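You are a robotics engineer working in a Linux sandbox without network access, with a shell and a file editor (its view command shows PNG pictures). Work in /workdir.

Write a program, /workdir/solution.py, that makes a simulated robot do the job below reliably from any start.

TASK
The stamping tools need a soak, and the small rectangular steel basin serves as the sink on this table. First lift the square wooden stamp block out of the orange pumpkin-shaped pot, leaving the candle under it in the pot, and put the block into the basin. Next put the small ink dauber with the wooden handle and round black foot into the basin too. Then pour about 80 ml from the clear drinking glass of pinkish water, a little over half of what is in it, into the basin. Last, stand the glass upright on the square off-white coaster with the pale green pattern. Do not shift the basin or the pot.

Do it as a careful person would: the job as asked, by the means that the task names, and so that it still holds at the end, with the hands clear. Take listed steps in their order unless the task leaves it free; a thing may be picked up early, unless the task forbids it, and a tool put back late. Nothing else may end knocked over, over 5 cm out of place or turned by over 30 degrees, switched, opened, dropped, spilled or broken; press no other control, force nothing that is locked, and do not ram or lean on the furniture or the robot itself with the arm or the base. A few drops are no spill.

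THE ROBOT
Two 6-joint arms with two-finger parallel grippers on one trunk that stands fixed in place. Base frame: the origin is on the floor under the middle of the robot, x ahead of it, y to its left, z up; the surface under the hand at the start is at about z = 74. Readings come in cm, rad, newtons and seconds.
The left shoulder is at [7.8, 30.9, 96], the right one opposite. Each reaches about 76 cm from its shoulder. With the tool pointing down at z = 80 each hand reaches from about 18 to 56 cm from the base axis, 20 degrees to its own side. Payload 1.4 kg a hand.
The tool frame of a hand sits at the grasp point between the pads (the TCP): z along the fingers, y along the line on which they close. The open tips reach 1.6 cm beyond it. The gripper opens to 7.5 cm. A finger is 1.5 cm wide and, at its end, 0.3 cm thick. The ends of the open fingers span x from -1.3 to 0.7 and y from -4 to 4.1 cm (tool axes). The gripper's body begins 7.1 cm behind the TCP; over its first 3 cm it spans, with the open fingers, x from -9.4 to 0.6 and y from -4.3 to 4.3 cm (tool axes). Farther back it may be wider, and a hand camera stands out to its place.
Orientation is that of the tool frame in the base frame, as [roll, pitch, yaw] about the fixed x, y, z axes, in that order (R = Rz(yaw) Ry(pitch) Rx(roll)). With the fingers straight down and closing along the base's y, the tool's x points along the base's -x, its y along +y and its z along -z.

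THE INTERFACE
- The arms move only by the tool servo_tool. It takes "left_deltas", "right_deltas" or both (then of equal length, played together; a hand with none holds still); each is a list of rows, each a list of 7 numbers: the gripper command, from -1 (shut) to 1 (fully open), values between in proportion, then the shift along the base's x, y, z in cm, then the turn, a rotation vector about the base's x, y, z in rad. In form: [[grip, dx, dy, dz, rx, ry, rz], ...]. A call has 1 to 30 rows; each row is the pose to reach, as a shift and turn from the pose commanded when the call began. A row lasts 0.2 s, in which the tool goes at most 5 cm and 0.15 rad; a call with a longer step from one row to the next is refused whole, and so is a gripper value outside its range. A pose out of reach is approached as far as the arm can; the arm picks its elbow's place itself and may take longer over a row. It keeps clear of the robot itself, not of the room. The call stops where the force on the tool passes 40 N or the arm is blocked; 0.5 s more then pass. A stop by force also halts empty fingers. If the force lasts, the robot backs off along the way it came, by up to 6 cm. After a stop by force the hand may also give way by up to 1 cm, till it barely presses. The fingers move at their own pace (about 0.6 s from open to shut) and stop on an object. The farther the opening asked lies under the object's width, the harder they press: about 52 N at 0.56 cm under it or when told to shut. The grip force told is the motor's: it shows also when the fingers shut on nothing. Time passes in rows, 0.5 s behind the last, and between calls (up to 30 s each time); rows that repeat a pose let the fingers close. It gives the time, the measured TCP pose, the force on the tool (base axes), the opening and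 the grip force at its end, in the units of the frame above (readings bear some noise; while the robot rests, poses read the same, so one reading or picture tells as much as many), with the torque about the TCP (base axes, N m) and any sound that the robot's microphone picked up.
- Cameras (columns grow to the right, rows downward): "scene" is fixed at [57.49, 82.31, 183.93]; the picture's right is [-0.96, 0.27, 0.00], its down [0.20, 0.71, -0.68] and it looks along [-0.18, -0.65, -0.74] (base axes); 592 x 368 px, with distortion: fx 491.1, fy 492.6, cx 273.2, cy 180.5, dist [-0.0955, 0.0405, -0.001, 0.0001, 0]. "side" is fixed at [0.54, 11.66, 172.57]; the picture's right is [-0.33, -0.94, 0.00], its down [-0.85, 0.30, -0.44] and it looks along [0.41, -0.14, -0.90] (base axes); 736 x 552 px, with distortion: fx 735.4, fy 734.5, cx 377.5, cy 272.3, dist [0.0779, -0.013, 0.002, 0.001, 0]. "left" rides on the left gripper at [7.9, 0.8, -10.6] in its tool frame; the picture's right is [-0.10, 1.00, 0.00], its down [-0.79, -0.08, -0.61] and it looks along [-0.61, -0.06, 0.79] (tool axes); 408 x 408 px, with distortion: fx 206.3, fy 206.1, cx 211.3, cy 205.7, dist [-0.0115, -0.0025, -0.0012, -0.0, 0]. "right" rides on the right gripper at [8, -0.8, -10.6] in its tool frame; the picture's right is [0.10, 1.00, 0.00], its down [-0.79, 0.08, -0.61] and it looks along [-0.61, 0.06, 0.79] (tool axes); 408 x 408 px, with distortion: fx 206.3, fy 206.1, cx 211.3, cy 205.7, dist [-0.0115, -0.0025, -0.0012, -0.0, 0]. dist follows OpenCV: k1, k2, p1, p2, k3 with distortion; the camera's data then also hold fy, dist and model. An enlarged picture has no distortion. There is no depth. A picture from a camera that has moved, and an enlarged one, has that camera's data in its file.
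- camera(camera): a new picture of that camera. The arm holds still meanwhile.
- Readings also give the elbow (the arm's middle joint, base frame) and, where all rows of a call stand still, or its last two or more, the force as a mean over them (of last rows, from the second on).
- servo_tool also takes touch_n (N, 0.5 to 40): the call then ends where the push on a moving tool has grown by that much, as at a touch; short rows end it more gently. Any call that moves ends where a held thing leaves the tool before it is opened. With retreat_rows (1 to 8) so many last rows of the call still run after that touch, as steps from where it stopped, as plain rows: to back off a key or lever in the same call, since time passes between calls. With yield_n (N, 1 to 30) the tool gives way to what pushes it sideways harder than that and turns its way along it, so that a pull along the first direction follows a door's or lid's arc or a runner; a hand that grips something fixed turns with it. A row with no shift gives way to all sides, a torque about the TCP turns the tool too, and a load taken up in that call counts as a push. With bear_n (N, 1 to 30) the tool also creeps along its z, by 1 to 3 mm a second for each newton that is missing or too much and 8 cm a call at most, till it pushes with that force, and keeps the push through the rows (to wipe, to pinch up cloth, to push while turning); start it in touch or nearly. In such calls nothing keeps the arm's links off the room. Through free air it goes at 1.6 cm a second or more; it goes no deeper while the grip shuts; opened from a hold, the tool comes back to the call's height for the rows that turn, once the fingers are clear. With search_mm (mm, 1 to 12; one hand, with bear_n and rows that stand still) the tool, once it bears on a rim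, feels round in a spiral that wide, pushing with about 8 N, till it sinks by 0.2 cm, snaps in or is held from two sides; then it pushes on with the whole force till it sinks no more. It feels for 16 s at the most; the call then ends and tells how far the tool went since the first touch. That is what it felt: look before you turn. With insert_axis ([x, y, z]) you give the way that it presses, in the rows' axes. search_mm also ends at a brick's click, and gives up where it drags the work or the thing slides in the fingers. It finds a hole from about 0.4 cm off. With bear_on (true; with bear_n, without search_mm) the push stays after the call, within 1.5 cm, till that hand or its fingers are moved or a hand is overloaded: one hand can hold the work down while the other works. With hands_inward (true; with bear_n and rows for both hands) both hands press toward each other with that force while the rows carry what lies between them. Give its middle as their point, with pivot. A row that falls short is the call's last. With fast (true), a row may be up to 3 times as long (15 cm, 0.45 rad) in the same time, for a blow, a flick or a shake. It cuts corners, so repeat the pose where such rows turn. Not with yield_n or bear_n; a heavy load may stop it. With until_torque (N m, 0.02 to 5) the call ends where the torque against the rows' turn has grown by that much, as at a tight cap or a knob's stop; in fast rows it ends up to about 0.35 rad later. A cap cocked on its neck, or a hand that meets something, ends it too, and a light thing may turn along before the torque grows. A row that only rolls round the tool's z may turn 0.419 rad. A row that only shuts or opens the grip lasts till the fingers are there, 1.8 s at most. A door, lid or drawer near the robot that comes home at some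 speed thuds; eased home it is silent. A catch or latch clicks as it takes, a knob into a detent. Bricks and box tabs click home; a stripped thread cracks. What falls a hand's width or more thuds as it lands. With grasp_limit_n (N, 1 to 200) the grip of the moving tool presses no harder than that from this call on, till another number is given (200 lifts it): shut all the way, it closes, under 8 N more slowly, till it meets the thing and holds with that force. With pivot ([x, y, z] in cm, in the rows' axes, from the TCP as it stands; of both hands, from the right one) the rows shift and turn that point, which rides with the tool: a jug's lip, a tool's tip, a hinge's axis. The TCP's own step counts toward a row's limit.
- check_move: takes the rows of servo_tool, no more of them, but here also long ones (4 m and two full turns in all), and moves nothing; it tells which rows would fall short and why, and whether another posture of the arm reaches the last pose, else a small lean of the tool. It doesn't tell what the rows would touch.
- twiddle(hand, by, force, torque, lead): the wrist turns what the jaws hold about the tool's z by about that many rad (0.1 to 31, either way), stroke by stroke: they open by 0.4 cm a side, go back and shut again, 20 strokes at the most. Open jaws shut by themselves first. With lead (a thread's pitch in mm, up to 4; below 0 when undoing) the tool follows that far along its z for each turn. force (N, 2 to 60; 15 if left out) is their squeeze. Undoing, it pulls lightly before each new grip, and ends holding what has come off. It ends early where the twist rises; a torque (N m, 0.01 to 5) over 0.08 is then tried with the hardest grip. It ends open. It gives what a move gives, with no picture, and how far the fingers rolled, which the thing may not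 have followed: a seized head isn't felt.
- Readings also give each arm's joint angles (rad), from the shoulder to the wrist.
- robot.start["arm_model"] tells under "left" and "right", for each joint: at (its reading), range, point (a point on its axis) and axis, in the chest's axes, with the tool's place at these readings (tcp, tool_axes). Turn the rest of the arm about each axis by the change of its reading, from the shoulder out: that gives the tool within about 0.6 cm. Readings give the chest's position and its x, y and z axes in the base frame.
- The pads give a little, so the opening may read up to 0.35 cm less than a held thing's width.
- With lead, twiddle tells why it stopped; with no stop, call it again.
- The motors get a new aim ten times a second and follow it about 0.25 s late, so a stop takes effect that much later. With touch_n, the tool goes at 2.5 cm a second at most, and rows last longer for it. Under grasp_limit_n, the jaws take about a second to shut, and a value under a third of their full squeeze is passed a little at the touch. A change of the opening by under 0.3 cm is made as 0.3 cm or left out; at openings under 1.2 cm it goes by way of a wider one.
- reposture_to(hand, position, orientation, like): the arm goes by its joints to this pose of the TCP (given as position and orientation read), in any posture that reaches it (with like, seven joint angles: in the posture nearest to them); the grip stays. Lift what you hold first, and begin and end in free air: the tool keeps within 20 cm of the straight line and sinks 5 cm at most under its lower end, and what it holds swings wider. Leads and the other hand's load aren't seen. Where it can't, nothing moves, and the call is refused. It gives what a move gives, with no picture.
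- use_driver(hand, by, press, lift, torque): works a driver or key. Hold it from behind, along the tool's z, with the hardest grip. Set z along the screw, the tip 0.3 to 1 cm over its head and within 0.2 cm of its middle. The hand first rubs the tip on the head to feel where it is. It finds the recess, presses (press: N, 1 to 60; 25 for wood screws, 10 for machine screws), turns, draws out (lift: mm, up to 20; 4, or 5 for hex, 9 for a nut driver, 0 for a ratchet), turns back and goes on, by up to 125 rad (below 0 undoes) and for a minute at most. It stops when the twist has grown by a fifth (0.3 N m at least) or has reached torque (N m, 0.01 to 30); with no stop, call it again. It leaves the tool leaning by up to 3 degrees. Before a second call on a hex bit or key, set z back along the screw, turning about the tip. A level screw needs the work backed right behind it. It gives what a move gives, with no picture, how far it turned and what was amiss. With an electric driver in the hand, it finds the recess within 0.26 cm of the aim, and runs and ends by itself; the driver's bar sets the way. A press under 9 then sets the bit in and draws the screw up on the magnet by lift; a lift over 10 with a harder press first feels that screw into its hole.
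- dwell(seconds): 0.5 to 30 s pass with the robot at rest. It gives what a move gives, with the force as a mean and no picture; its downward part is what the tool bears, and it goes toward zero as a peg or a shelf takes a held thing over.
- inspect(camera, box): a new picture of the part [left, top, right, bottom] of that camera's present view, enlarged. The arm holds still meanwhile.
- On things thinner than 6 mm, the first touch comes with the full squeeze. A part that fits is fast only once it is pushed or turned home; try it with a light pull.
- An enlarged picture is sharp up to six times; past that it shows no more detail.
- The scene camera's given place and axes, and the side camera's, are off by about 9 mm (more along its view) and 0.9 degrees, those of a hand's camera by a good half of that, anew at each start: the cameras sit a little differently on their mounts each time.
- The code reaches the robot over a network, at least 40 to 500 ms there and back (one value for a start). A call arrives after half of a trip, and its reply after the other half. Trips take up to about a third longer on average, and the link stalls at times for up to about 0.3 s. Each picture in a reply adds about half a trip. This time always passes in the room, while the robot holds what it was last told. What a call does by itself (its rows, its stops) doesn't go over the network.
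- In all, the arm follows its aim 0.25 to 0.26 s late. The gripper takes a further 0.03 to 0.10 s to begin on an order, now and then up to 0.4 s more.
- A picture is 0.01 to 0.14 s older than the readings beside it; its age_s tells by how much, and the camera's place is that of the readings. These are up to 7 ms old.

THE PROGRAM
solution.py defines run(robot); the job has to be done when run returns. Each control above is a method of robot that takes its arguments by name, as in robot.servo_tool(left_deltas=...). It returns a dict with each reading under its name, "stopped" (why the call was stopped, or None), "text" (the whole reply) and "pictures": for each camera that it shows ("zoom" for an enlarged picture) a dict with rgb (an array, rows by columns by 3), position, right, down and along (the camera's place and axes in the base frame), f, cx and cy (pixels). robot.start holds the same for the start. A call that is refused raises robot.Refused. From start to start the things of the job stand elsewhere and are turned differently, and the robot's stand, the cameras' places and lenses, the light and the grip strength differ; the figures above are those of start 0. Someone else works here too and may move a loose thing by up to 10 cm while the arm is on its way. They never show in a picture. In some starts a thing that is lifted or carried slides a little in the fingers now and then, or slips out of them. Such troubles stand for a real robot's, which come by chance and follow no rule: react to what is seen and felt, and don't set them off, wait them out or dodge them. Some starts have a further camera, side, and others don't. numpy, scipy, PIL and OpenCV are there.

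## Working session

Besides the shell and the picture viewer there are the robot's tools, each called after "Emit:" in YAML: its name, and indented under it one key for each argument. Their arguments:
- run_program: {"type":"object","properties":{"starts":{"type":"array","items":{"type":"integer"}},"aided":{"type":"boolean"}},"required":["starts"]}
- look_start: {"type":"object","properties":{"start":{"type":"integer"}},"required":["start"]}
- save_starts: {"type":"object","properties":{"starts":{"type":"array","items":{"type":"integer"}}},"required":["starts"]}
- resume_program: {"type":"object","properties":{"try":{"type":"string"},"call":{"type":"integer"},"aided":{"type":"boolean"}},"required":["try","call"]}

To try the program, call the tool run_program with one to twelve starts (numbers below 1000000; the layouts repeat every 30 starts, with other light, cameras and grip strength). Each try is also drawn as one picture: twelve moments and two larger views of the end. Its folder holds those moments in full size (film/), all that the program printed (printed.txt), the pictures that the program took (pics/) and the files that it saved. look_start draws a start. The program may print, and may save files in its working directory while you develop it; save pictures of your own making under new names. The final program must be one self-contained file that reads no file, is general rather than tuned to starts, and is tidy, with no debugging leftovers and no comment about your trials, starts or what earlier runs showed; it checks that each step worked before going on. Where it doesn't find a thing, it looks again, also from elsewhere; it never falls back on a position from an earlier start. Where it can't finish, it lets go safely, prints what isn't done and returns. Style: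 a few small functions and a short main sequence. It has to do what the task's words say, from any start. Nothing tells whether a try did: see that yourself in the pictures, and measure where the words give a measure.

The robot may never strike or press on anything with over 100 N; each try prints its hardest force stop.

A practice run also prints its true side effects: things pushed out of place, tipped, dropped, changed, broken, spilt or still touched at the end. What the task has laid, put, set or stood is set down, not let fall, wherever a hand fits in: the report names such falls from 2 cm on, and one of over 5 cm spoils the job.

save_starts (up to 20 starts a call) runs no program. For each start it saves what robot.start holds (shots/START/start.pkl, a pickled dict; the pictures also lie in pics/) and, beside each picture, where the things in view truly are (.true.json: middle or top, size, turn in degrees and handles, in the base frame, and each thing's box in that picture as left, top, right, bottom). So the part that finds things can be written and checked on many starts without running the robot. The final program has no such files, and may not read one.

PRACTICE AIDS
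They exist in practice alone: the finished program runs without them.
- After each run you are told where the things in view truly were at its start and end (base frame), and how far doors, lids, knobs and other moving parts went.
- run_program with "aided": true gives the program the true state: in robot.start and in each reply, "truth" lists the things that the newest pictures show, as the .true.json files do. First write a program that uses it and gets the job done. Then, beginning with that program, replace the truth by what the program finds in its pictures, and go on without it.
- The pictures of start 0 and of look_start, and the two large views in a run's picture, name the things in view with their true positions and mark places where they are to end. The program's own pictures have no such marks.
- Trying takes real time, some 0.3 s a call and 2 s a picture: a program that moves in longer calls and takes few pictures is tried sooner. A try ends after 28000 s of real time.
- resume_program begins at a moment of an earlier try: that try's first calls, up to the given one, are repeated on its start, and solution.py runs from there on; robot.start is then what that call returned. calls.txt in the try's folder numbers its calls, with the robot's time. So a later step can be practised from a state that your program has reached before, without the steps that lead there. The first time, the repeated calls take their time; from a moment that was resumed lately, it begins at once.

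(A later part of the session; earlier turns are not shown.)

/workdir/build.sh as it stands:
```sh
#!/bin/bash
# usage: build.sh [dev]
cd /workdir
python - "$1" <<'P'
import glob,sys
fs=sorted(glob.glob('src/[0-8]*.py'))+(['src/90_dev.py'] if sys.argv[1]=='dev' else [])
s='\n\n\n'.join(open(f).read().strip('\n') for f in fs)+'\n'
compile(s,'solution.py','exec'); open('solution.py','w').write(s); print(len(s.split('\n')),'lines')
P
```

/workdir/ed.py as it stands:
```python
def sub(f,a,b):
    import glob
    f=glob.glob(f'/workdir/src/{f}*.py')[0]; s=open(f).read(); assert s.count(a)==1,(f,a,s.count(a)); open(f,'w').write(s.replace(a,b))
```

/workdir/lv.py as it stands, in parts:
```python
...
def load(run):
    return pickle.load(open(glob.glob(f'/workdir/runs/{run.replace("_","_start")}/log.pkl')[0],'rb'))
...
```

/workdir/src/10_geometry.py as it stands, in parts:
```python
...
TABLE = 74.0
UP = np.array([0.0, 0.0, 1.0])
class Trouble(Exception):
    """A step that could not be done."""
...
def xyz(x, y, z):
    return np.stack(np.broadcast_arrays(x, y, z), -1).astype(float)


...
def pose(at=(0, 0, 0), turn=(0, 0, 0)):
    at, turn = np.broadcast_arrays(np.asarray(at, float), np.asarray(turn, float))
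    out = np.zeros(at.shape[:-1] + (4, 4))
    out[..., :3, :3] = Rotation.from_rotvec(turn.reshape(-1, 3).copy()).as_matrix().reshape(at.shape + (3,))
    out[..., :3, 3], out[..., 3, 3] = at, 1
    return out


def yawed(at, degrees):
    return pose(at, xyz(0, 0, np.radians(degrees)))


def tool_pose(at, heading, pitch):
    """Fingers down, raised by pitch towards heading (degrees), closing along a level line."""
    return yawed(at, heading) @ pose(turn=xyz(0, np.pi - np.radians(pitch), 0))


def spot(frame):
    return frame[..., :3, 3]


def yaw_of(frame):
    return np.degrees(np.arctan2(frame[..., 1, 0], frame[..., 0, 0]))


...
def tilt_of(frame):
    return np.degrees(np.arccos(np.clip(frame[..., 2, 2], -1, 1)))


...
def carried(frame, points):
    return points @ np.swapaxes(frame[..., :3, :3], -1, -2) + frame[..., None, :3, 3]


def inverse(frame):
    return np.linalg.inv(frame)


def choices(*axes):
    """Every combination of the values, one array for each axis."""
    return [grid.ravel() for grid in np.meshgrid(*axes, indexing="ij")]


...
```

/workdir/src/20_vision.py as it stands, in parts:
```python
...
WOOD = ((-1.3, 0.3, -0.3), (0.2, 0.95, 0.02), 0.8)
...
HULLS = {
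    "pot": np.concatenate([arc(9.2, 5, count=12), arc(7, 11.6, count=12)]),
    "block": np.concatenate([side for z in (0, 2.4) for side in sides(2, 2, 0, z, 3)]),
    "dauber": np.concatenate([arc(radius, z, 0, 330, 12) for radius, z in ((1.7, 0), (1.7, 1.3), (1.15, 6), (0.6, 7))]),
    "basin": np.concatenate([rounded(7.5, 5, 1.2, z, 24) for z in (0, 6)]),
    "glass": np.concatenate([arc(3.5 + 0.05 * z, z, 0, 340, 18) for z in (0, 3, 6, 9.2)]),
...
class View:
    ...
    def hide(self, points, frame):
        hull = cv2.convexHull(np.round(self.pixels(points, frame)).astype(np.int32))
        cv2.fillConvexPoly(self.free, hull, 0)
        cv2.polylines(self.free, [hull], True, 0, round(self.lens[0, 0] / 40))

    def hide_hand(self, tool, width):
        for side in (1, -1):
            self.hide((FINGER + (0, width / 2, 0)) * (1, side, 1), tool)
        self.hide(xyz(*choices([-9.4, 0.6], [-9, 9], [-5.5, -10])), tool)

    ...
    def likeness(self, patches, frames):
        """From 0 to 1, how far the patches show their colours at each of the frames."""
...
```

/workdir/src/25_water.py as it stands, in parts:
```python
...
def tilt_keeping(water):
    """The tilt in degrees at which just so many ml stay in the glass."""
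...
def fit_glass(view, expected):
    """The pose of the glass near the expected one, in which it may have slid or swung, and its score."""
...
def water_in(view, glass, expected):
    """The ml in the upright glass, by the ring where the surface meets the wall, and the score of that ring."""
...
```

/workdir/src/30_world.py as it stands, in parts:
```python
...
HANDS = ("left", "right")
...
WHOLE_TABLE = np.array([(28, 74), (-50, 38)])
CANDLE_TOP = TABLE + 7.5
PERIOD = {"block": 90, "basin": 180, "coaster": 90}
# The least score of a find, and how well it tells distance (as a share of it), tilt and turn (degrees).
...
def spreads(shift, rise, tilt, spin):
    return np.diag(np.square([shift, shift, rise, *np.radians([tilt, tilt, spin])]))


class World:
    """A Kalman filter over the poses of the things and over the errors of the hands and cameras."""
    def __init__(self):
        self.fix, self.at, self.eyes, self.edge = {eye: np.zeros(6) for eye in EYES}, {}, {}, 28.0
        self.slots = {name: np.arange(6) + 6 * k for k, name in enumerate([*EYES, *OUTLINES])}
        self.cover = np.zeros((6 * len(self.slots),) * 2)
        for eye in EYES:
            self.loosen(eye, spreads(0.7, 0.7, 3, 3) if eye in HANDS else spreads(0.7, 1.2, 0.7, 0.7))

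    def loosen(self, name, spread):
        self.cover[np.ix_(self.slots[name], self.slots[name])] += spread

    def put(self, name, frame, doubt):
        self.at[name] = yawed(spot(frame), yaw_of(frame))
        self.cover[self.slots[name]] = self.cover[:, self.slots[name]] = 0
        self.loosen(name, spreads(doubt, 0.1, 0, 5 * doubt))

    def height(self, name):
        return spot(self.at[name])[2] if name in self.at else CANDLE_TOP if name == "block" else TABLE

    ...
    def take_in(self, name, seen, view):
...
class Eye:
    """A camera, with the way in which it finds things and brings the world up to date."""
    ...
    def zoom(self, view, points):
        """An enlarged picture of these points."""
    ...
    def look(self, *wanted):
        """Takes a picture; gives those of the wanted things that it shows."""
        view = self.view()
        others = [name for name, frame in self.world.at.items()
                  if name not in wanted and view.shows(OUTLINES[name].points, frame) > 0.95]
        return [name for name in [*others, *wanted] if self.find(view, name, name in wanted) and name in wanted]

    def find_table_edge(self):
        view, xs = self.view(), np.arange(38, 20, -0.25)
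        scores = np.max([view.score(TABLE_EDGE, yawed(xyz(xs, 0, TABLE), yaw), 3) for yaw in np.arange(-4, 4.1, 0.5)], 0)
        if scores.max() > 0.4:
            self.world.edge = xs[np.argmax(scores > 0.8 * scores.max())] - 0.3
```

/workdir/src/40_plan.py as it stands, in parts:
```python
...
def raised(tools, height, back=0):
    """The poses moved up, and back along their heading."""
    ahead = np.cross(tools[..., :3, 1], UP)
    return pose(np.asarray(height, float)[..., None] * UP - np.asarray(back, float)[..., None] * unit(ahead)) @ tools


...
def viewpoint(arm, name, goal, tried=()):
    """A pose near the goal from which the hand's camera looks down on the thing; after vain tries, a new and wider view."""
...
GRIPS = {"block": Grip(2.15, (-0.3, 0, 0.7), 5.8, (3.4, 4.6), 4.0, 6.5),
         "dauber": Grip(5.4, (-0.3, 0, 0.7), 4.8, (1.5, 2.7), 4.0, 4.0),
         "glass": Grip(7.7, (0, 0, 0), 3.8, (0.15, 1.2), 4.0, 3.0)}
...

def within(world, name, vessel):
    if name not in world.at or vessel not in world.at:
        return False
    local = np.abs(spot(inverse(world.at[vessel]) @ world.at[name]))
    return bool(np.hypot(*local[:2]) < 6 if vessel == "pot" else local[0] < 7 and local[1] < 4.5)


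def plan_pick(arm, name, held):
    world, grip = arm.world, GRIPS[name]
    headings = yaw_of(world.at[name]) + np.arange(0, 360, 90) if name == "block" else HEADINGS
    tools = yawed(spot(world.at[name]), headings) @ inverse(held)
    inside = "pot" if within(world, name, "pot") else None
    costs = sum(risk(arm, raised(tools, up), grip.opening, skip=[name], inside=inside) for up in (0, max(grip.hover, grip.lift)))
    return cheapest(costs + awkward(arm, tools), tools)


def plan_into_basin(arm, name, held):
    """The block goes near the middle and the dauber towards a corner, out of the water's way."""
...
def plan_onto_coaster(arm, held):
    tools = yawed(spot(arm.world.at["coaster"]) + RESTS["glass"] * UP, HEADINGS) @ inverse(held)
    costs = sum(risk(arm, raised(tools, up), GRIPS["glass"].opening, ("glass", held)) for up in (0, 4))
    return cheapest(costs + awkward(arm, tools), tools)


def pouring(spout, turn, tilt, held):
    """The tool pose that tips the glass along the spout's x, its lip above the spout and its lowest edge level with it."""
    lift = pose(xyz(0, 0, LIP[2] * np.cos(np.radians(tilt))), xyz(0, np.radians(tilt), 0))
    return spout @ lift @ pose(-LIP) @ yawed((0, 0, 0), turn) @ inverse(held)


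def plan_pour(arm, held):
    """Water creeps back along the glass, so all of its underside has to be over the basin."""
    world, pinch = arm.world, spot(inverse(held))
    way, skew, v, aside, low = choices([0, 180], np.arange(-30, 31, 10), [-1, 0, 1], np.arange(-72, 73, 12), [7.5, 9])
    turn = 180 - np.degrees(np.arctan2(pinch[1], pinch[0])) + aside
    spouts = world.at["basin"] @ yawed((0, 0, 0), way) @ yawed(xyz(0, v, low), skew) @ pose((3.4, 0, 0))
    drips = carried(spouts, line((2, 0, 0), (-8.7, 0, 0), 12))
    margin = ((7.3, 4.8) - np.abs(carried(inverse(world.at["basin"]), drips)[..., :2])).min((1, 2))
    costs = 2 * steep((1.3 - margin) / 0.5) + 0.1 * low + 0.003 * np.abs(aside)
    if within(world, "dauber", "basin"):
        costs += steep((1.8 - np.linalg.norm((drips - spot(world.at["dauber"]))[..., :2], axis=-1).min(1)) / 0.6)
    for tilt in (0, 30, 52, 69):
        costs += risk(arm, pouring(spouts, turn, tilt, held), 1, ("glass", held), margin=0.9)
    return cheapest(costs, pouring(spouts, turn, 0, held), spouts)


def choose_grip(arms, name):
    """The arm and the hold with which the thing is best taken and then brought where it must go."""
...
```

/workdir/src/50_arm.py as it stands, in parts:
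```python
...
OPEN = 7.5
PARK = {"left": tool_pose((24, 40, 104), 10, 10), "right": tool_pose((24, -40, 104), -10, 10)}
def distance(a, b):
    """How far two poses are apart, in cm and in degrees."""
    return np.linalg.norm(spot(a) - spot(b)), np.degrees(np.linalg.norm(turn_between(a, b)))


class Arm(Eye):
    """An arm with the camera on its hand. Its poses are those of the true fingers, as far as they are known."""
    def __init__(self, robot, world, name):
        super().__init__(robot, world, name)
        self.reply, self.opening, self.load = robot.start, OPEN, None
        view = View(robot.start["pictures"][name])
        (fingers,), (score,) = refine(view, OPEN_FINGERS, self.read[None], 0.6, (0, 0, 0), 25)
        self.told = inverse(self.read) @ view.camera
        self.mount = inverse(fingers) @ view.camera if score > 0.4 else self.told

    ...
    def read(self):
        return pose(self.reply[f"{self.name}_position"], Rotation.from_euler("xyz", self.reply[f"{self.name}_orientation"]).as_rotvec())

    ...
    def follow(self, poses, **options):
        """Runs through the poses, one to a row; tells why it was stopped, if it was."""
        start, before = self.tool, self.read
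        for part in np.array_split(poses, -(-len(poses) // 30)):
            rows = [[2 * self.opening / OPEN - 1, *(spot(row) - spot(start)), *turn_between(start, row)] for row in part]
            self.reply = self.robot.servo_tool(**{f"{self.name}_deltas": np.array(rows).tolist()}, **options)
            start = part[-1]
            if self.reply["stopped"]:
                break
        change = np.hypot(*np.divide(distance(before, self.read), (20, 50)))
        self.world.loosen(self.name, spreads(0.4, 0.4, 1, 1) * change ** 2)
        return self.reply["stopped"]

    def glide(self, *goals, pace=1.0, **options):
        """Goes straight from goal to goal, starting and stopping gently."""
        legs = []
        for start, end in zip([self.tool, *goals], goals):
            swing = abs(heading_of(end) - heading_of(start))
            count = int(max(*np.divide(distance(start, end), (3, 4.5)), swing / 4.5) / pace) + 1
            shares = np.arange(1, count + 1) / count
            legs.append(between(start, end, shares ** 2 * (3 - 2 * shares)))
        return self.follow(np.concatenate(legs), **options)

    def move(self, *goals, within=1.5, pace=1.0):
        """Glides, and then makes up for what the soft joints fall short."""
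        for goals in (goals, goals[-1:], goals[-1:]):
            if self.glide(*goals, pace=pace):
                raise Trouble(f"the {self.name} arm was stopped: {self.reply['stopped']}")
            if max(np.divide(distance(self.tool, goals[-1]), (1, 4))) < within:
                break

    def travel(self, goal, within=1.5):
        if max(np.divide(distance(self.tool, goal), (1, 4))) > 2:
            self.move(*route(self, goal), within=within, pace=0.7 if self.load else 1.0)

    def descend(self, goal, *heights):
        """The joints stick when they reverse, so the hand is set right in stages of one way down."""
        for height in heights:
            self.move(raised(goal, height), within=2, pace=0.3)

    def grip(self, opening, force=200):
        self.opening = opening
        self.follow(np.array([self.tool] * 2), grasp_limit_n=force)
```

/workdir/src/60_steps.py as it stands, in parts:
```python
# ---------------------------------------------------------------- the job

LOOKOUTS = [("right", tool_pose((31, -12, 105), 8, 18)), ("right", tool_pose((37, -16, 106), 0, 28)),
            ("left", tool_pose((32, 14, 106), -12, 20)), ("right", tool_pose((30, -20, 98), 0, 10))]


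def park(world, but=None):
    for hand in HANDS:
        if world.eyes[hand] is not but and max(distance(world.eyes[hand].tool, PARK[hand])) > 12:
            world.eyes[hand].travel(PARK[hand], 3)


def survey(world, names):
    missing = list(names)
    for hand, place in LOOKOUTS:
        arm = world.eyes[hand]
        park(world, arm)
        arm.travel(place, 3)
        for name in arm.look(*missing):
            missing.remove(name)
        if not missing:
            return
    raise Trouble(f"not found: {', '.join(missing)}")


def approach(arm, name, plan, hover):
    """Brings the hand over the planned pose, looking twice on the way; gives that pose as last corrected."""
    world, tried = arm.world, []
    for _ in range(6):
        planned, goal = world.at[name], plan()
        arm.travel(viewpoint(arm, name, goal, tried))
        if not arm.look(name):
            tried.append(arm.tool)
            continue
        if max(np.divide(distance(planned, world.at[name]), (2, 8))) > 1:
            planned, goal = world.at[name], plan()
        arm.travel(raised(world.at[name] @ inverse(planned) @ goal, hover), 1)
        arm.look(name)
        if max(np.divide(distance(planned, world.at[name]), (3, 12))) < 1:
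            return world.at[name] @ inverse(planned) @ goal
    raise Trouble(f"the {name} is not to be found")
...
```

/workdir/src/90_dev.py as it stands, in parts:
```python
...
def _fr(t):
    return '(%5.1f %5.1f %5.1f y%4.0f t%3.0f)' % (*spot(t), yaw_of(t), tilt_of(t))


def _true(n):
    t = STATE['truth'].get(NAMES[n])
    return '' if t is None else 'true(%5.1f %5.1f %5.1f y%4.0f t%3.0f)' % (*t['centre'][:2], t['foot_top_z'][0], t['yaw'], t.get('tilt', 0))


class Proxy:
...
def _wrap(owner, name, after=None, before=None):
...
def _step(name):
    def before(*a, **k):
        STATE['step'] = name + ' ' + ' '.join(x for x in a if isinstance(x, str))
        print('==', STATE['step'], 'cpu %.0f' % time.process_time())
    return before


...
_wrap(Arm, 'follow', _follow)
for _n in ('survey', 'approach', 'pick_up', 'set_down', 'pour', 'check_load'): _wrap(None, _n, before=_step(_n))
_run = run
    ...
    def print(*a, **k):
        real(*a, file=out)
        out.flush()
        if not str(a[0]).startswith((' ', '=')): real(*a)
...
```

View /workdir/v/a.png

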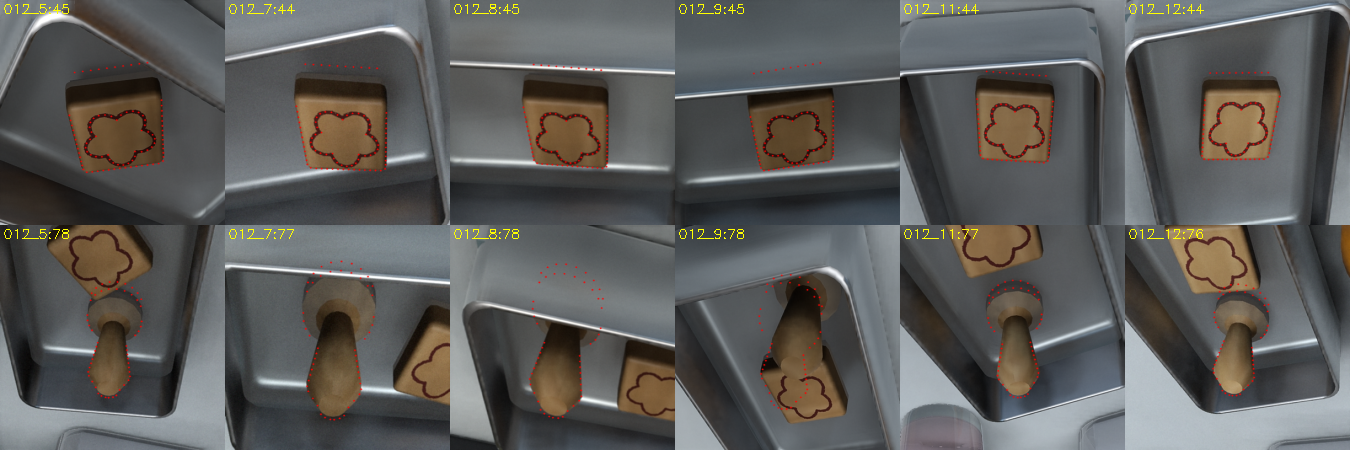

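```bash
cd /workdir && python - <<'E'
from ed import sub
sub('50','''        self.world.loosen(self.name, spreads(0.4, 0.4, 1, 1) * change ** 2)
        return self.reply["stopped"]

    def glide(self, *goals, pace=1.0, **options):''','''        self.world.loosen(self.name, spreads(0.4, 0.4, 1, 1) * change ** 2)
        if self.load and self.width < GRIPS[self.load[0]].widths[0]:
            raise Trouble(f"the {self.unload(4)} slipped out of the fingers")
        if self.reply["stopped"] and not options:
            raise Trouble(f"the {self.name} arm was stopped: {self.reply['stopped']}")

    def unload(self, doubt):
        """Notes that the load has left the hand, and where it will have come to rest; gives its name."""
        (name, held), self.load = self.load, None
        self.world.drop(name, self.tool @ held, doubt)
        return name

    def glide(self, *goals, pace=1.0):''')
sub('50','''"""Runs through the poses, one to a row; tells why it was stopped, if it was."""''','''"""Runs through the poses, one to a row."""''')
sub('50','return self.follow(np.concatenate(legs), **options)','self.follow(np.concatenate(legs))')
sub('50','''            if self.glide(*goals, pace=pace):
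                raise Trouble(f"the {self.name} arm was stopped: {self.reply['stopped']}")
''','''            self.glide(*goals, pace=pace)
''')
sub('50','''    def grip(self''','''    def ease(self, goal, step, patience):
        """Goes up or down in steps, keeping the rest of the goal's pose, until it is there or has stuck so often."""
        stuck = 0
        for _ in range(15):
            gap = (spot(goal) - spot(self.tool))[2]
            if gap / step < 0.4 or stuck == patience:
                break
            self.glide(raised(goal, step - gap))
            stuck = stuck + 1 if (gap - (spot(goal) - spot(self.tool))[2]) / step < 0.35 else 0

    def grip(self''')
s=open('src/50_arm.py').read()
s=s.rstrip('\n')+'''

    def see_glass(self, expected):
        """A close picture of the glass between the fingers, with its pose in it, or None if it doesn't show."""
        view = self.zoom(self.view(), carried(expected, HULLS["glass"]))
        view.free[:] = 1
        view.hide_hand(self.tool, self.width)
        glass, score = fit_glass(view, expected)
        return view, glass if score > 0.55 else None

    def review_hold(self):
        """Measures anew how the glass hangs in the fingers; gives the picture."""
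        view, glass = self.see_glass(self.tool @ self.load[1])
        if glass is not None:
            self.load = "glass", inverse(self.tool) @ glass
        return view
'''
open('src/50_arm.py','w').write(s)
sub('30','''    def height(self, name):''','''    def within(self, name, vessel):
        if name not in self.at or vessel not in self.at:
            return False
        x, y, _ = np.abs(spot(inverse(self.at[vessel]) @ self.at[name]))
        return np.hypot(x, y) < 6 if vessel == "pot" else x < HOLDERS[vessel][0] and y < HOLDERS[vessel][1]

    def drop(self, name, frame, doubt):
        """Puts the thing on whatever lies below the frame."""
        self.at[name] = frame
        floor = next((size[2] for vessel, size in HOLDERS.items() if self.within(name, vessel)), 0)
        self.put(name, yawed(xyz(*spot(frame)[:2], TABLE + floor), yaw_of(frame)), doubt)

    def height(self, name):''')
sub('30','return np.hypot(x, y) < 6 if vessel == "pot" else x < HOLDERS[vessel][0] and y < HOLDERS[vessel][1]','return x < HOLDERS[vessel][0] and y < HOLDERS[vessel][1]')
sub('30','''CANDLE_TOP = TABLE + 7.5
''','''# What things lie in or on: half length, half width, and the height at which they rest there.
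HOLDERS = {"pot": (6, 6, 7.5), "basin": (7, 4.5, 0.7), "coaster": (4.5, 4.5, 0.6)}
''')
sub('30','else CANDLE_TOP if name == "block" else TABLE','else TABLE')
sub('40','''def within(world, name, vessel):
    if name not in world.at or vessel not in world.at:
        return False
    local = np.abs(spot(inverse(world.at[vessel]) @ world.at[name]))
    return bool(np.hypot(*local[:2]) < 6 if vessel == "pot" else local[0] < 7 and local[1] < 4.5)


''','')
sub('40','within(world, name, "pot")','world.within(name, "pot")')
sub('40','within(world, "dauber", "basin")','world.within("dauber", "basin")')
open('src/60_steps.py','w').write('''# ---------------------------------------------------------------- the job

LOOKOUTS = [("right", tool_pose((31, -12, 105), 8, 18)), ("left", tool_pose((32, 14, 106), -12, 20)),
            ("right", tool_pose((37, -16, 106), 0, 28)), ("right", tool_pose((30, -20, 98), 0, 10)), ("side", None), ("scene", None)]
WOOD_IN_BASIN = [(xyz(*choices(np.arange(-7, 7.1, 0.25), np.arange(-4.5, 4.6, 0.25), 6)), (*WOOD[:2], 0.02))]
DOSE = 80


def park(world, but=None):
    for arm in world.arms:
        if arm is not but and max(distance(arm.tool, PARK[arm.name])) > 12:
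            arm.travel(PARK[arm.name], 3)


def survey(world, *names):
    """Looks from one place after the other until all of these things are known."""
    for name, place in LOOKOUTS:
        missing, eye = [thing for thing in names if thing not in world.at], world.eyes.get(name)
        if missing and eye and not getattr(eye, "load", None):
            if place is not None:
                park(world, eye)
                eye.travel(place, 3)
            eye.look(*missing)
    if missing := [thing for thing in names if thing not in world.at]:
        raise Trouble(f"not found: {', '.join(missing)}")


def look_round(world):
    survey(world, "basin", "pot", "dauber", "glass", "coaster")
    world.eyes["right"].find_table_edge()
    world.drop("block", world.at["pot"], 8)
    arm = world.eyes["left"]
    park(world, arm)
    arm.travel(LOOKOUTS[1][1], 3)
    arm.look("block")


def moved(before, after, limits):
    return max(np.divide(distance(before, after), limits)) > 1


def approach(arm, name, plan, hover):
    """Brings the hand over the first pose of the plan, looking twice on the way; gives its poses as last corrected."""
    world, tried = arm.world, []
    wanted = [name, "block"] if name == "basin" and world.within("block", name) else [name]
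    for _ in range(5):
        known, poses = dict(world.at), plan()[1:]
        arm.travel(viewpoint(arm, name, poses[0], tried))
        if name not in arm.look(*wanted):
            tried.append(arm.tool)
            continue
        if any(moved(known[thing], world.at[thing], (2, 8 if thing == name else 360)) for thing in wanted):
            known, poses = dict(world.at), plan()[1:]
        arm.travel(raised(world.at[name] @ inverse(known[name]) @ poses[0], hover), 1)
        arm.look(name)
        if not moved(known[name], world.at[name], (3, 12)):
            return world.at[name] @ inverse(known[name]) @ np.array(poses)
    raise Trouble(f"the {name} is not to be found")


def close_on(arm, name, goal):
    """Lowers the open fingers round the thing and shuts them; fingers that come too deep try again higher."""
    world, grip = arm.world, GRIPS[name]
    for _ in range(3):
        arm.grip(grip.opening)
        arm.descend(goal, 1.8, 0)
        if name == "glass":
            view, glass = arm.see_glass(world.at[name])
            if glass is not None:
                goal = inverse(world.at[name]) @ goal
                world.take_in(name, glass, view)
                goal = world.at[name] @ goal
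                if abs(spot(goal) - spot(arm.tool))[2] > 0.35 or moved(goal, arm.tool, (0.9, 6)):
                    arm.descend(goal, 1.8, 0)
        arm.grip(0)
        if arm.width < grip.widths[1]:
            break
        goal = raised(goal, 0.5)
    if not grip.widths[0] < arm.width < grip.widths[1]:
        arm.grip(grip.opening)
        arm.move(raised(goal, grip.hover), pace=0.4)
        raise Trouble(f"the fingers missed the {name}")


def pick_up(world, name):
    """Gives the arm that holds the thing, after taking it if none does."""
    for arm in world.arms:
        if arm.load:
            return arm
    arm, held = choose_grip(world.arms, name)
    park(world, arm)
    close_on(arm, name, *approach(arm, name, lambda: plan_pick(arm, name, held), GRIPS[name].hover))
    arm.load, arm.origin = (name, inverse(arm.tool) @ world.at.pop(name)), arm.tool
    arm.ease(raised(arm.tool, GRIPS[name].lift), 0.9 if name == "glass" else 2.2, None)
    if name == "glass":
        arm.review_hold()
    return arm


def set_down(arm, goal):
    name, held = arm.load
    if name == "glass":
        arm.review_hold()
        goal = goal @ held @ inverse(arm.load[1])
    arm.descend(goal, 3, 1.3)
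    arm.ease(raised(goal, 0 if name == "block" else -1.5), -0.6, 2)
    arm.unload(0.8)
    arm.grip(GRIPS[name].opening if name == "glass" else arm.width + 1)
    arm.move(raised(arm.tool, 5 if name == "glass" else 8), pace=0.4)
    arm.opening = OPEN
    arm.travel(viewpoint(arm, name, arm.tool))


def into_basin(world, name):
    if not world.within(name, "basin"):
        arm = pick_up(world, name)
        set_down(arm, *approach(arm, "basin", lambda: plan_into_basin(arm, *arm.load), 7.5))
    arm = min(world.arms, key=lambda arm: distance(arm.tool, world.at["basin"])[0])
    arm.travel(viewpoint(arm, "basin", arm.tool))
    arm.look("block")
    view = arm.view()
    if name != "block":
        view.hide(HULLS["block"], world.at["block"])
    if view.likeness(WOOD_IN_BASIN, world.at["basin"]) < 1:
        raise Trouble(f"the {name} doesn't show in the basin")


def water_held(arm, expected):
    for _ in range(3):
        arm.reply = arm.robot.dwell(seconds=1.5)
        view = arm.review_hold()
        water, score = water_in(view, arm.tool @ arm.load[1], expected)
        if score > 0.65:
            return water
        arm.move(raised(arm.tool, 0.5, 2))
    raise Trouble("the water doesn't show in the glass")


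def tip(arm, spout, onset, tilt):
    """Tips the glass over the spout as far as the tilt, and rights it again; gives the tilt that it reached."""
    held = arm.load[1]
    turn = yaw_of(arm.tool @ held) - yaw_of(spout)

    def swing(start, end, step, rest=0):
        tilts = np.linspace(start, end, int(abs(end - start) / step) + 2)[1:]
        arm.follow(pouring(spout, turn, np.r_[tilts, [end] * rest], held))
        return tilt_of(arm.tool @ held)

    for start, end in ((0, 12), (12, 26), (26, onset - 6)):
        reached = swing(start, end, 3.5)
    reached = swing(reached, tilt - 2.5, 1.3)
    for _ in range(5):
        if reached < tilt - 0.5:
            reached = swing(reached, min(reached + 2, tilt), 1, 2)
    reached = swing(reached, reached, 1, 8)
    swing(reached, 0, 3)
    arm.move(pouring(spout, turn, 0, held), within=0.8)
    return reached


def pour(world):
    """Pours a little short of the dose, reads the level, and makes up what is missing."""
    arm = pick_up(world, "glass")
    _, spout = approach(arm, "basin", lambda: plan_pour(arm, arm.load[1]), 0)
    water = water_held(arm, world.water or 145)
    world.full = world.full or water
    offset, dose = 0, DOSE - 13
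    for _ in range(4):
        world.water = water
        if world.full - water > DOSE - 5:
            return
        reached = tip(arm, spout, tilt_keeping(water), tilt_keeping(world.full - dose) + offset)
        water = water_held(arm, world.full - dose)
        offset, dose = np.clip(reached - tilt_keeping(water), -8, 8), DOSE
    raise Trouble("too little water came out")


def onto_coaster(world):
    arm = pick_up(world, "glass")
    set_down(arm, *approach(arm, "coaster", lambda: plan_onto_coaster(arm, arm.load[1]), 4))
    if not arm.look("glass"):
        raise Trouble("the glass doesn't show on the coaster")
    if distance(world.at["glass"], pose(0.6 * UP) @ world.at["coaster"])[0] > 1.8:
        raise Trouble("the glass stands too near the coaster's edge")


def recover(world):
    """Takes an empty hand back from where it failed, and opens it."""
    for arm in world.arms:
        if not arm.load and arm.opening < OPEN:
            name = min(world.at, key=lambda name: distance(arm.tool, world.at[name])[0])
            arm.travel(viewpoint(arm, name, arm.tool))
            arm.grip(OPEN)


def let_go(world):
    """Puts whatever is still held back where it was taken from, and clears the hands away."""
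    for arm in world.arms:
        if arm.load:
            arm.travel(raised(arm.origin, GRIPS[arm.load[0]].lift))
            set_down(arm, arm.origin)
    recover(world)
    park(world)


def persist(robot, world, step, *names):
    """Tries a step a few times; tells whether it worked."""
    for _ in range(4):
        try:
            recover(world)
            step(world, *names)
            return True
        except (Trouble, robot.Refused) as trouble:
            print("Setback:", trouble)
    return False


def run(robot):
    world = World()
    world.arms = [Arm(robot, world, hand) for hand in HANDS]
    for camera in set(robot.start["pictures"]) & {"side", "scene"}:
        Eye(robot, world, camera)
    steps = [("finding the things", look_round), ("the block into the basin", into_basin, "block"),
             ("the dauber into the basin", into_basin, "dauber"), ("the pouring", pour), ("the glass onto the coaster", onto_coaster)]
    while steps and persist(robot, world, *steps[0][1:]):
        steps.pop(0)
    persist(robot, world, let_go)
    print(f"Not done: {', '.join(step[0] for step in steps)}." if steps else f"Done, with {world.full - world.water:.0f} ml poured.")
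''')
sub('30','''        self.slots = {''','''        self.arms, self.full, self.water = [], None, None
        self.slots = {''')
sub('50','self.reply, self.opening, self.load = robot.start, OPEN, None','self.reply, self.opening, self.load, self.origin = robot.start, OPEN, None, None')
sub('90',"for _n in ('survey', 'approach', 'pick_up', 'set_down', 'pour', 'check_load'): _wrap(None, _n, before=_step(_n))",
'''for _n in ('survey', 'approach', 'pick_up', 'close_on', 'set_down', 'pour', 'tip', 'water_held', 'onto_coaster', 'let_go'): _wrap(None, _n, before=_step(_n))


def _fit(r, view, expected):
    view.entry['glass'] = (r[0], r[1], view.camera, expected)
    h = view.mount @ inverse(view.camera) @ r[0]
    print('     %d fit %.2f moved %.2f %.1f rim %s pitch %.1f roll %.1f %s %s' % (view.entry['n'], r[1], *distance(expected, r[0]), carried(h, np.array([[0, 0, 9.2]]))[0],
          np.degrees(np.arctan2(-h[0, 2], -h[2, 2])), np.degrees(h[1, 2]), _fr(r[0]), _true('glass')))


def _water(r, view, glass, expected):
    view.entry['water'] = (r[0], r[1], glass)
    print('water %.0f (%.2f)' % r)


_wrap(None, 'fit_glass', _fit)
_wrap(None, 'water_in', _water)
_wrap(None, 'tip', lambda r, arm, spout, onset, tilt: print('tilt %.1f -> %.1f' % (tilt, r)))
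_wrap(View, 'likeness', lambda r, view, patches, f: patches is WOOD_IN_BASIN and print('     wood %.3f' % view.likeness([(patches[0][0], (*WOOD[:2], 1))], f)))''')
E
./build.sh dev
```

```text
1282 lines
```

Emit:
run_program:
  starts: [2,10,12,5]
  aided: true

```text
start 2: the program ran to its end; ended at 353 s after 183 calls; force stops 0; side effects: none; picture: runs/013_start2/film.png
truly, at the start (base frame, cm): flower rubber stamp middle [47.0, 25.0, 82.7], turned 0.0 degrees; cleaner tank middle [59.5, 1.0, 77.0], turned -98.0 degrees; ink dauber middle [41.3, -4.4, 77.5], turned 53.0 degrees; dye cup middle [67.5, -23.8, 78.6], turned 46.0 degrees; coaster blank middle [49.1, -19.7, 74.3], turned -7.0 degrees; pumpkin bowl middle [47.0, 25.0, 79.8], turned 0.0 degrees; pillar candle middle [47.0, 25.0, 78.0], turned 0.0 degrees; stamp set middle [69.8, -22.4, 119.1], turned -90.0 degrees; paper pad middle [49.9, -20.4, 61.6], turned -90.0 degrees
truly, at the end (base frame, cm): flower rubber stamp middle [61.6, 2.8, 76.9], turned 79.0 degrees; cleaner tank middle [59.5, 1.0, 77.0], turned -98.0 degrees; ink dauber middle [57.2, -2.8, 77.9], turned 37.0 degrees; dye cup middle [49.5, -19.5, 79.2], turned 54.0 degrees; coaster blank middle [49.1, -19.7, 74.3], turned -7.0 degrees; pumpkin bowl middle [47.0, 25.0, 79.8], turned 0.0 degrees; pillar candle middle [47.0, 25.0, 78.0], turned 0.0 degrees
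truly, parts that move: left paper tower top drawer slides from 0 (shut) to 270 (open) mm: 0 at the start, 0 to 0 on the way, 0 at the end; left paper tower fifth drawer slides from 0 (shut) to 270 (open) mm: 0 at the start, 0 to 0 on the way, 0 at the end; right paper tower top drawer slides from 0 (shut) to 270 (open) mm: 0 at the start, 0 to 0 on the way, 0 at the end; right paper tower sixth drawer slides from 0 (shut) to 270 (open) mm: 0 at the start, 0 to 0 on the way, 0 at the end; right paper tower fifth drawer slides from 0 (shut) to 270 (open) mm: 0 at the start, 0 to 0 on the way, 0 at the end; stamping platform lid turns from 0 (shut) to 125 (open) degrees: -0 at the start, -0 to -0 on the way, -0 at the end
water 143 (0.98)
tilt 62.0 -> 62.8
water 97 (1.05)
tilt 70.0 -> 70.3
water 60 (1.07)
Done, with 82 ml poured.
end clock 353 cpu 75

start 10: the program ran to its end; ended at 300 s after 190 calls; force stops 0; side effects: none; picture: runs/013_start10/film.png
truly, at the start (base frame, cm): flower rubber stamp middle [42.0, 20.0, 82.7], turned 0.0 degrees; cleaner tank middle [45.5, -4.9, 77.0], turned -155.0 degrees; ink dauber middle [38.3, 7.0, 77.5], turned 75.0 degrees; dye cup middle [56.2, -31.7, 78.6], turned 53.0 degrees; coaster blank middle [39.8, -30.0, 74.3], turned -49.0 degrees; pumpkin bowl middle [42.0, 20.0, 79.8], turned 0.0 degrees; pillar candle middle [42.0, 20.0, 78.0], turned 0.0 degrees; stamp set middle [64.8, -27.4, 119.1], turned -90.0 degrees; folder wallet middle [63.8, -1.2, 116.7], turned -90.0 degrees; right paper tower top drawer middle [45.7, -25.3, 61.2], slid to 0.0 (shut 0.0, open 27.0)
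truly, at the end (base frame, cm): flower rubber stamp middle [41.5, -4.2, 76.9], turned -76.0 degrees; cleaner tank middle [45.5, -4.9, 77.0], turned -155.0 degrees; ink dauber middle [47.1, -2.9, 76.7], turned -36.0 degrees; dye cup middle [40.5, -30.1, 79.2], turned -30.0 degrees; coaster blank middle [39.8, -30.0, 74.3], turned -50.0 degrees; pumpkin bowl middle [42.0, 20.0, 79.8], turned 0.0 degrees; pillar candle middle [42.0, 20.0, 78.0], turned 0.0 degrees; stamp set middle [64.8, -40.2, 119.1], turned -90.0 degrees; stamp set middle [64.8, -27.4, 119.1], turned -90.0 degrees
truly, parts that move: right paper tower top drawer slides from 0 (shut) to 270 (open) mm: 0 at the start, 0 to 0 on the way, 0 at the end; left paper tower top drawer slides from 0 (shut) to 270 (open) mm: 0 at the start, 0 to 0 on the way, 0 at the end; left paper tower fifth drawer slides from 0 (shut) to 270 (open) mm: 0 at the start, 0 to 0 on the way, 0 at the end; right paper tower sixth drawer slides from 0 (shut) to 270 (open) mm: 0 at the start, 0 to 0 on the way, 0 at the end; right paper tower fifth drawer slides from 0 (shut) to 270 (open) mm: 0 at the start, 0 to 0 on the way, 0 at the end; stamping platform lid turns from 0 (shut) to 125 (open) degrees: -0 at the start, -0 to -0 on the way, -0 at the end
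water 144 (1.22)
tilt 61.7 -> 62.3
water 79 (1.18)
Setback: row 1 steps farther than a row can; nothing moved
water 80 (1.18)
tilt 61.7 -> 61.9
water 79 (1.13)
tilt 65.0 -> 65.3
water 68 (1.25)
Done, with 76 ml poured.
end clock 300 cpu 70

start 12: the program ran to its end; ended at 468 s after 290 calls; force stops 0; side effects: none; picture: runs/013_start12/film.png
truly, at the start (base frame, cm): flower rubber stamp middle [42.0, 25.0, 82.7], turned 0.0 degrees; cleaner tank middle [47.5, 8.2, 77.0], turned -175.0 degrees; ink dauber middle [32.3, 1.3, 77.5], turned -33.0 degrees; dye cup middle [61.2, -25.1, 78.6], turned -145.0 degrees; coaster blank middle [37.9, -27.9, 74.3], turned -167.0 degrees; pumpkin bowl middle [42.0, 25.0, 79.8], turned 0.0 degrees; pillar candle middle [42.0, 25.0, 78.0], turned 0.0 degrees; folder wallet middle [63.8, 3.8, 116.7], turned -90.0 degrees; stamp set middle [64.8, -22.4, 119.1], turned -90.0 degrees
truly, at the end (base frame, cm): flower rubber stamp middle [52.7, 7.9, 76.9], turned 5.0 degrees; cleaner tank middle [47.5, 8.2, 77.0], turned -175.0 degrees; ink dauber middle [41.9, 7.2, 76.8], turned 11.0 degrees; dye cup middle [38.8, -27.7, 79.2], turned -28.0 degrees; coaster blank middle [37.9, -27.9, 74.3], turned -167.0 degrees; pumpkin bowl middle [42.0, 25.0, 79.8], turned 0.0 degrees; pillar candle middle [42.0, 25.0, 78.0], turned 0.0 degrees; stamp set middle [64.8, -35.2, 119.1], turned -90.0 degrees
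truly, parts that move: left paper tower top drawer slides from 0 (shut) to 270 (open) mm: 0 at the start, 0 to 0 on the way, 0 at the end; left paper tower fifth drawer slides from 0 (shut) to 270 (open) mm: 0 at the start, 0 to 0 on the way, 0 at the end; left paper tower fourth drawer slides from 0 (shut) to 270 (open) mm: 0 at the start, 0 to 0 on the way, 0 at the end; right paper tower top drawer slides from 0 (shut) to 270 (open) mm: 0 at the start, 0 to 0 on the way, 0 at the end; right paper tower sixth drawer slides from 0 (shut) to 270 (open) mm: 0 at the start, 0 to 0 on the way, 0 at the end; right paper tower fifth drawer slides from 0 (shut) to 270 (open) mm: 0 at the start, 0 to 0 on the way, 0 at the end; stamping platform lid turns from 0 (shut) to 125 (open) degrees: -0 at the start, -0 to -0 on the way, -0 at the end
water 138 (1.27)
tilt 63.1 -> 63.8
water 86 (0.96)
tilt 70.0 -> 70.7
water 76 (1.30)
Setback: row 1 steps farther than a row can; nothing moved
water 73 (1.22)
tilt 63.1 -> 63.5
water 77 (1.23)
Setback: row 1 steps farther than a row can; nothing moved
water 77 (1.09)
tilt 63.1 -> 63.4
water 76 (1.02)
tilt 67.4 -> 68.0
water 56 (0.48)
Setback: the glass slipped out of the fingers
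water 71 (0.99)
tilt 63.1 -> 63.4
water 68 (0.86)
tilt 65.7 -> 65.8
water 63 (0.89)
tilt 67.1 -> 67.4
water 57 (0.96)
Done, with 81 ml poured.
end clock 468 cpu 110

start 5: the program ran to its end; ended at 249 s after 156 calls; force stops 0; side effects: none; picture: runs/013_start5/film.png
truly, at the start (base frame, cm): flower rubber stamp middle [42.0, 15.0, 82.7], turned 0.0 degrees; cleaner tank middle [50.0, -5.7, 77.0], turned 10.0 degrees; ink dauber middle [44.9, -15.6, 77.5], turned -95.0 degrees; dye cup middle [50.4, -30.1, 78.6], turned 155.0 degrees; coaster blank middle [33.9, -16.7, 74.3], turned 90.0 degrees; stamp set middle [64.8, -32.4, 119.1], turned -90.0 degrees; pumpkin bowl middle [42.0, 15.0, 79.8], turned 0.0 degrees; pillar candle middle [42.0, 15.0, 78.0], turned 0.0 degrees; folder wallet middle [63.8, -6.2, 116.7], turned -90.0 degrees; right paper tower top drawer middle [45.7, -30.3, 61.2], slid to 0.0 (shut 0.0, open 27.0)
truly, at the end (base frame, cm): flower rubber stamp middle [50.2, -6.8, 76.8], turned -30.0 degrees; cleaner tank middle [50.0, -5.7, 77.0], turned 10.0 degrees; ink dauber middle [53.4, -4.1, 77.9], turned -145.0 degrees; dye cup middle [34.2, -16.7, 79.2], turned -148.0 degrees; coaster blank middle [34.1, -16.4, 74.3], turned 90.0 degrees; pumpkin bowl middle [42.0, 15.0, 79.8], turned 0.0 degrees; pillar candle middle [42.0, 15.0, 78.0], turned 0.0 degrees; stamp set middle [64.8, -45.2, 119.1], turned -90.0 degrees
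truly, parts that move: right paper tower top drawer slides from 0 (shut) to 270 (open) mm: 0 at the start, 0 to 0 on the way, 0 at the end; left paper tower top drawer slides from 0 (shut) to 270 (open) mm: 0 at the start, 0 to 0 on the way, 0 at the end; left paper tower fifth drawer slides from 0 (shut) to 270 (open) mm: 0 at the start, 0 to 0 on the way, 0 at the end; right paper tower sixth drawer slides from 0 (shut) to 270 (open) mm: 0 at the start, 0 to 0 on the way, 0 at the end; right paper tower fifth drawer slides from 0 (shut) to 270 (open) mm: 0 at the start, 0 to 0 on the way, 0 at the end; stamping platform lid turns from 0 (shut) to 125 (open) degrees: -0 at the start, -0 to -0 on the way, -0 at the end
water 144 (1.37)
tilt 61.7 -> 62.3
water 73 (1.13)
tilt 64.1 -> 64.2
water 65 (1.10)
Done, with 79 ml poured.
end clock 249 cpu 62
```

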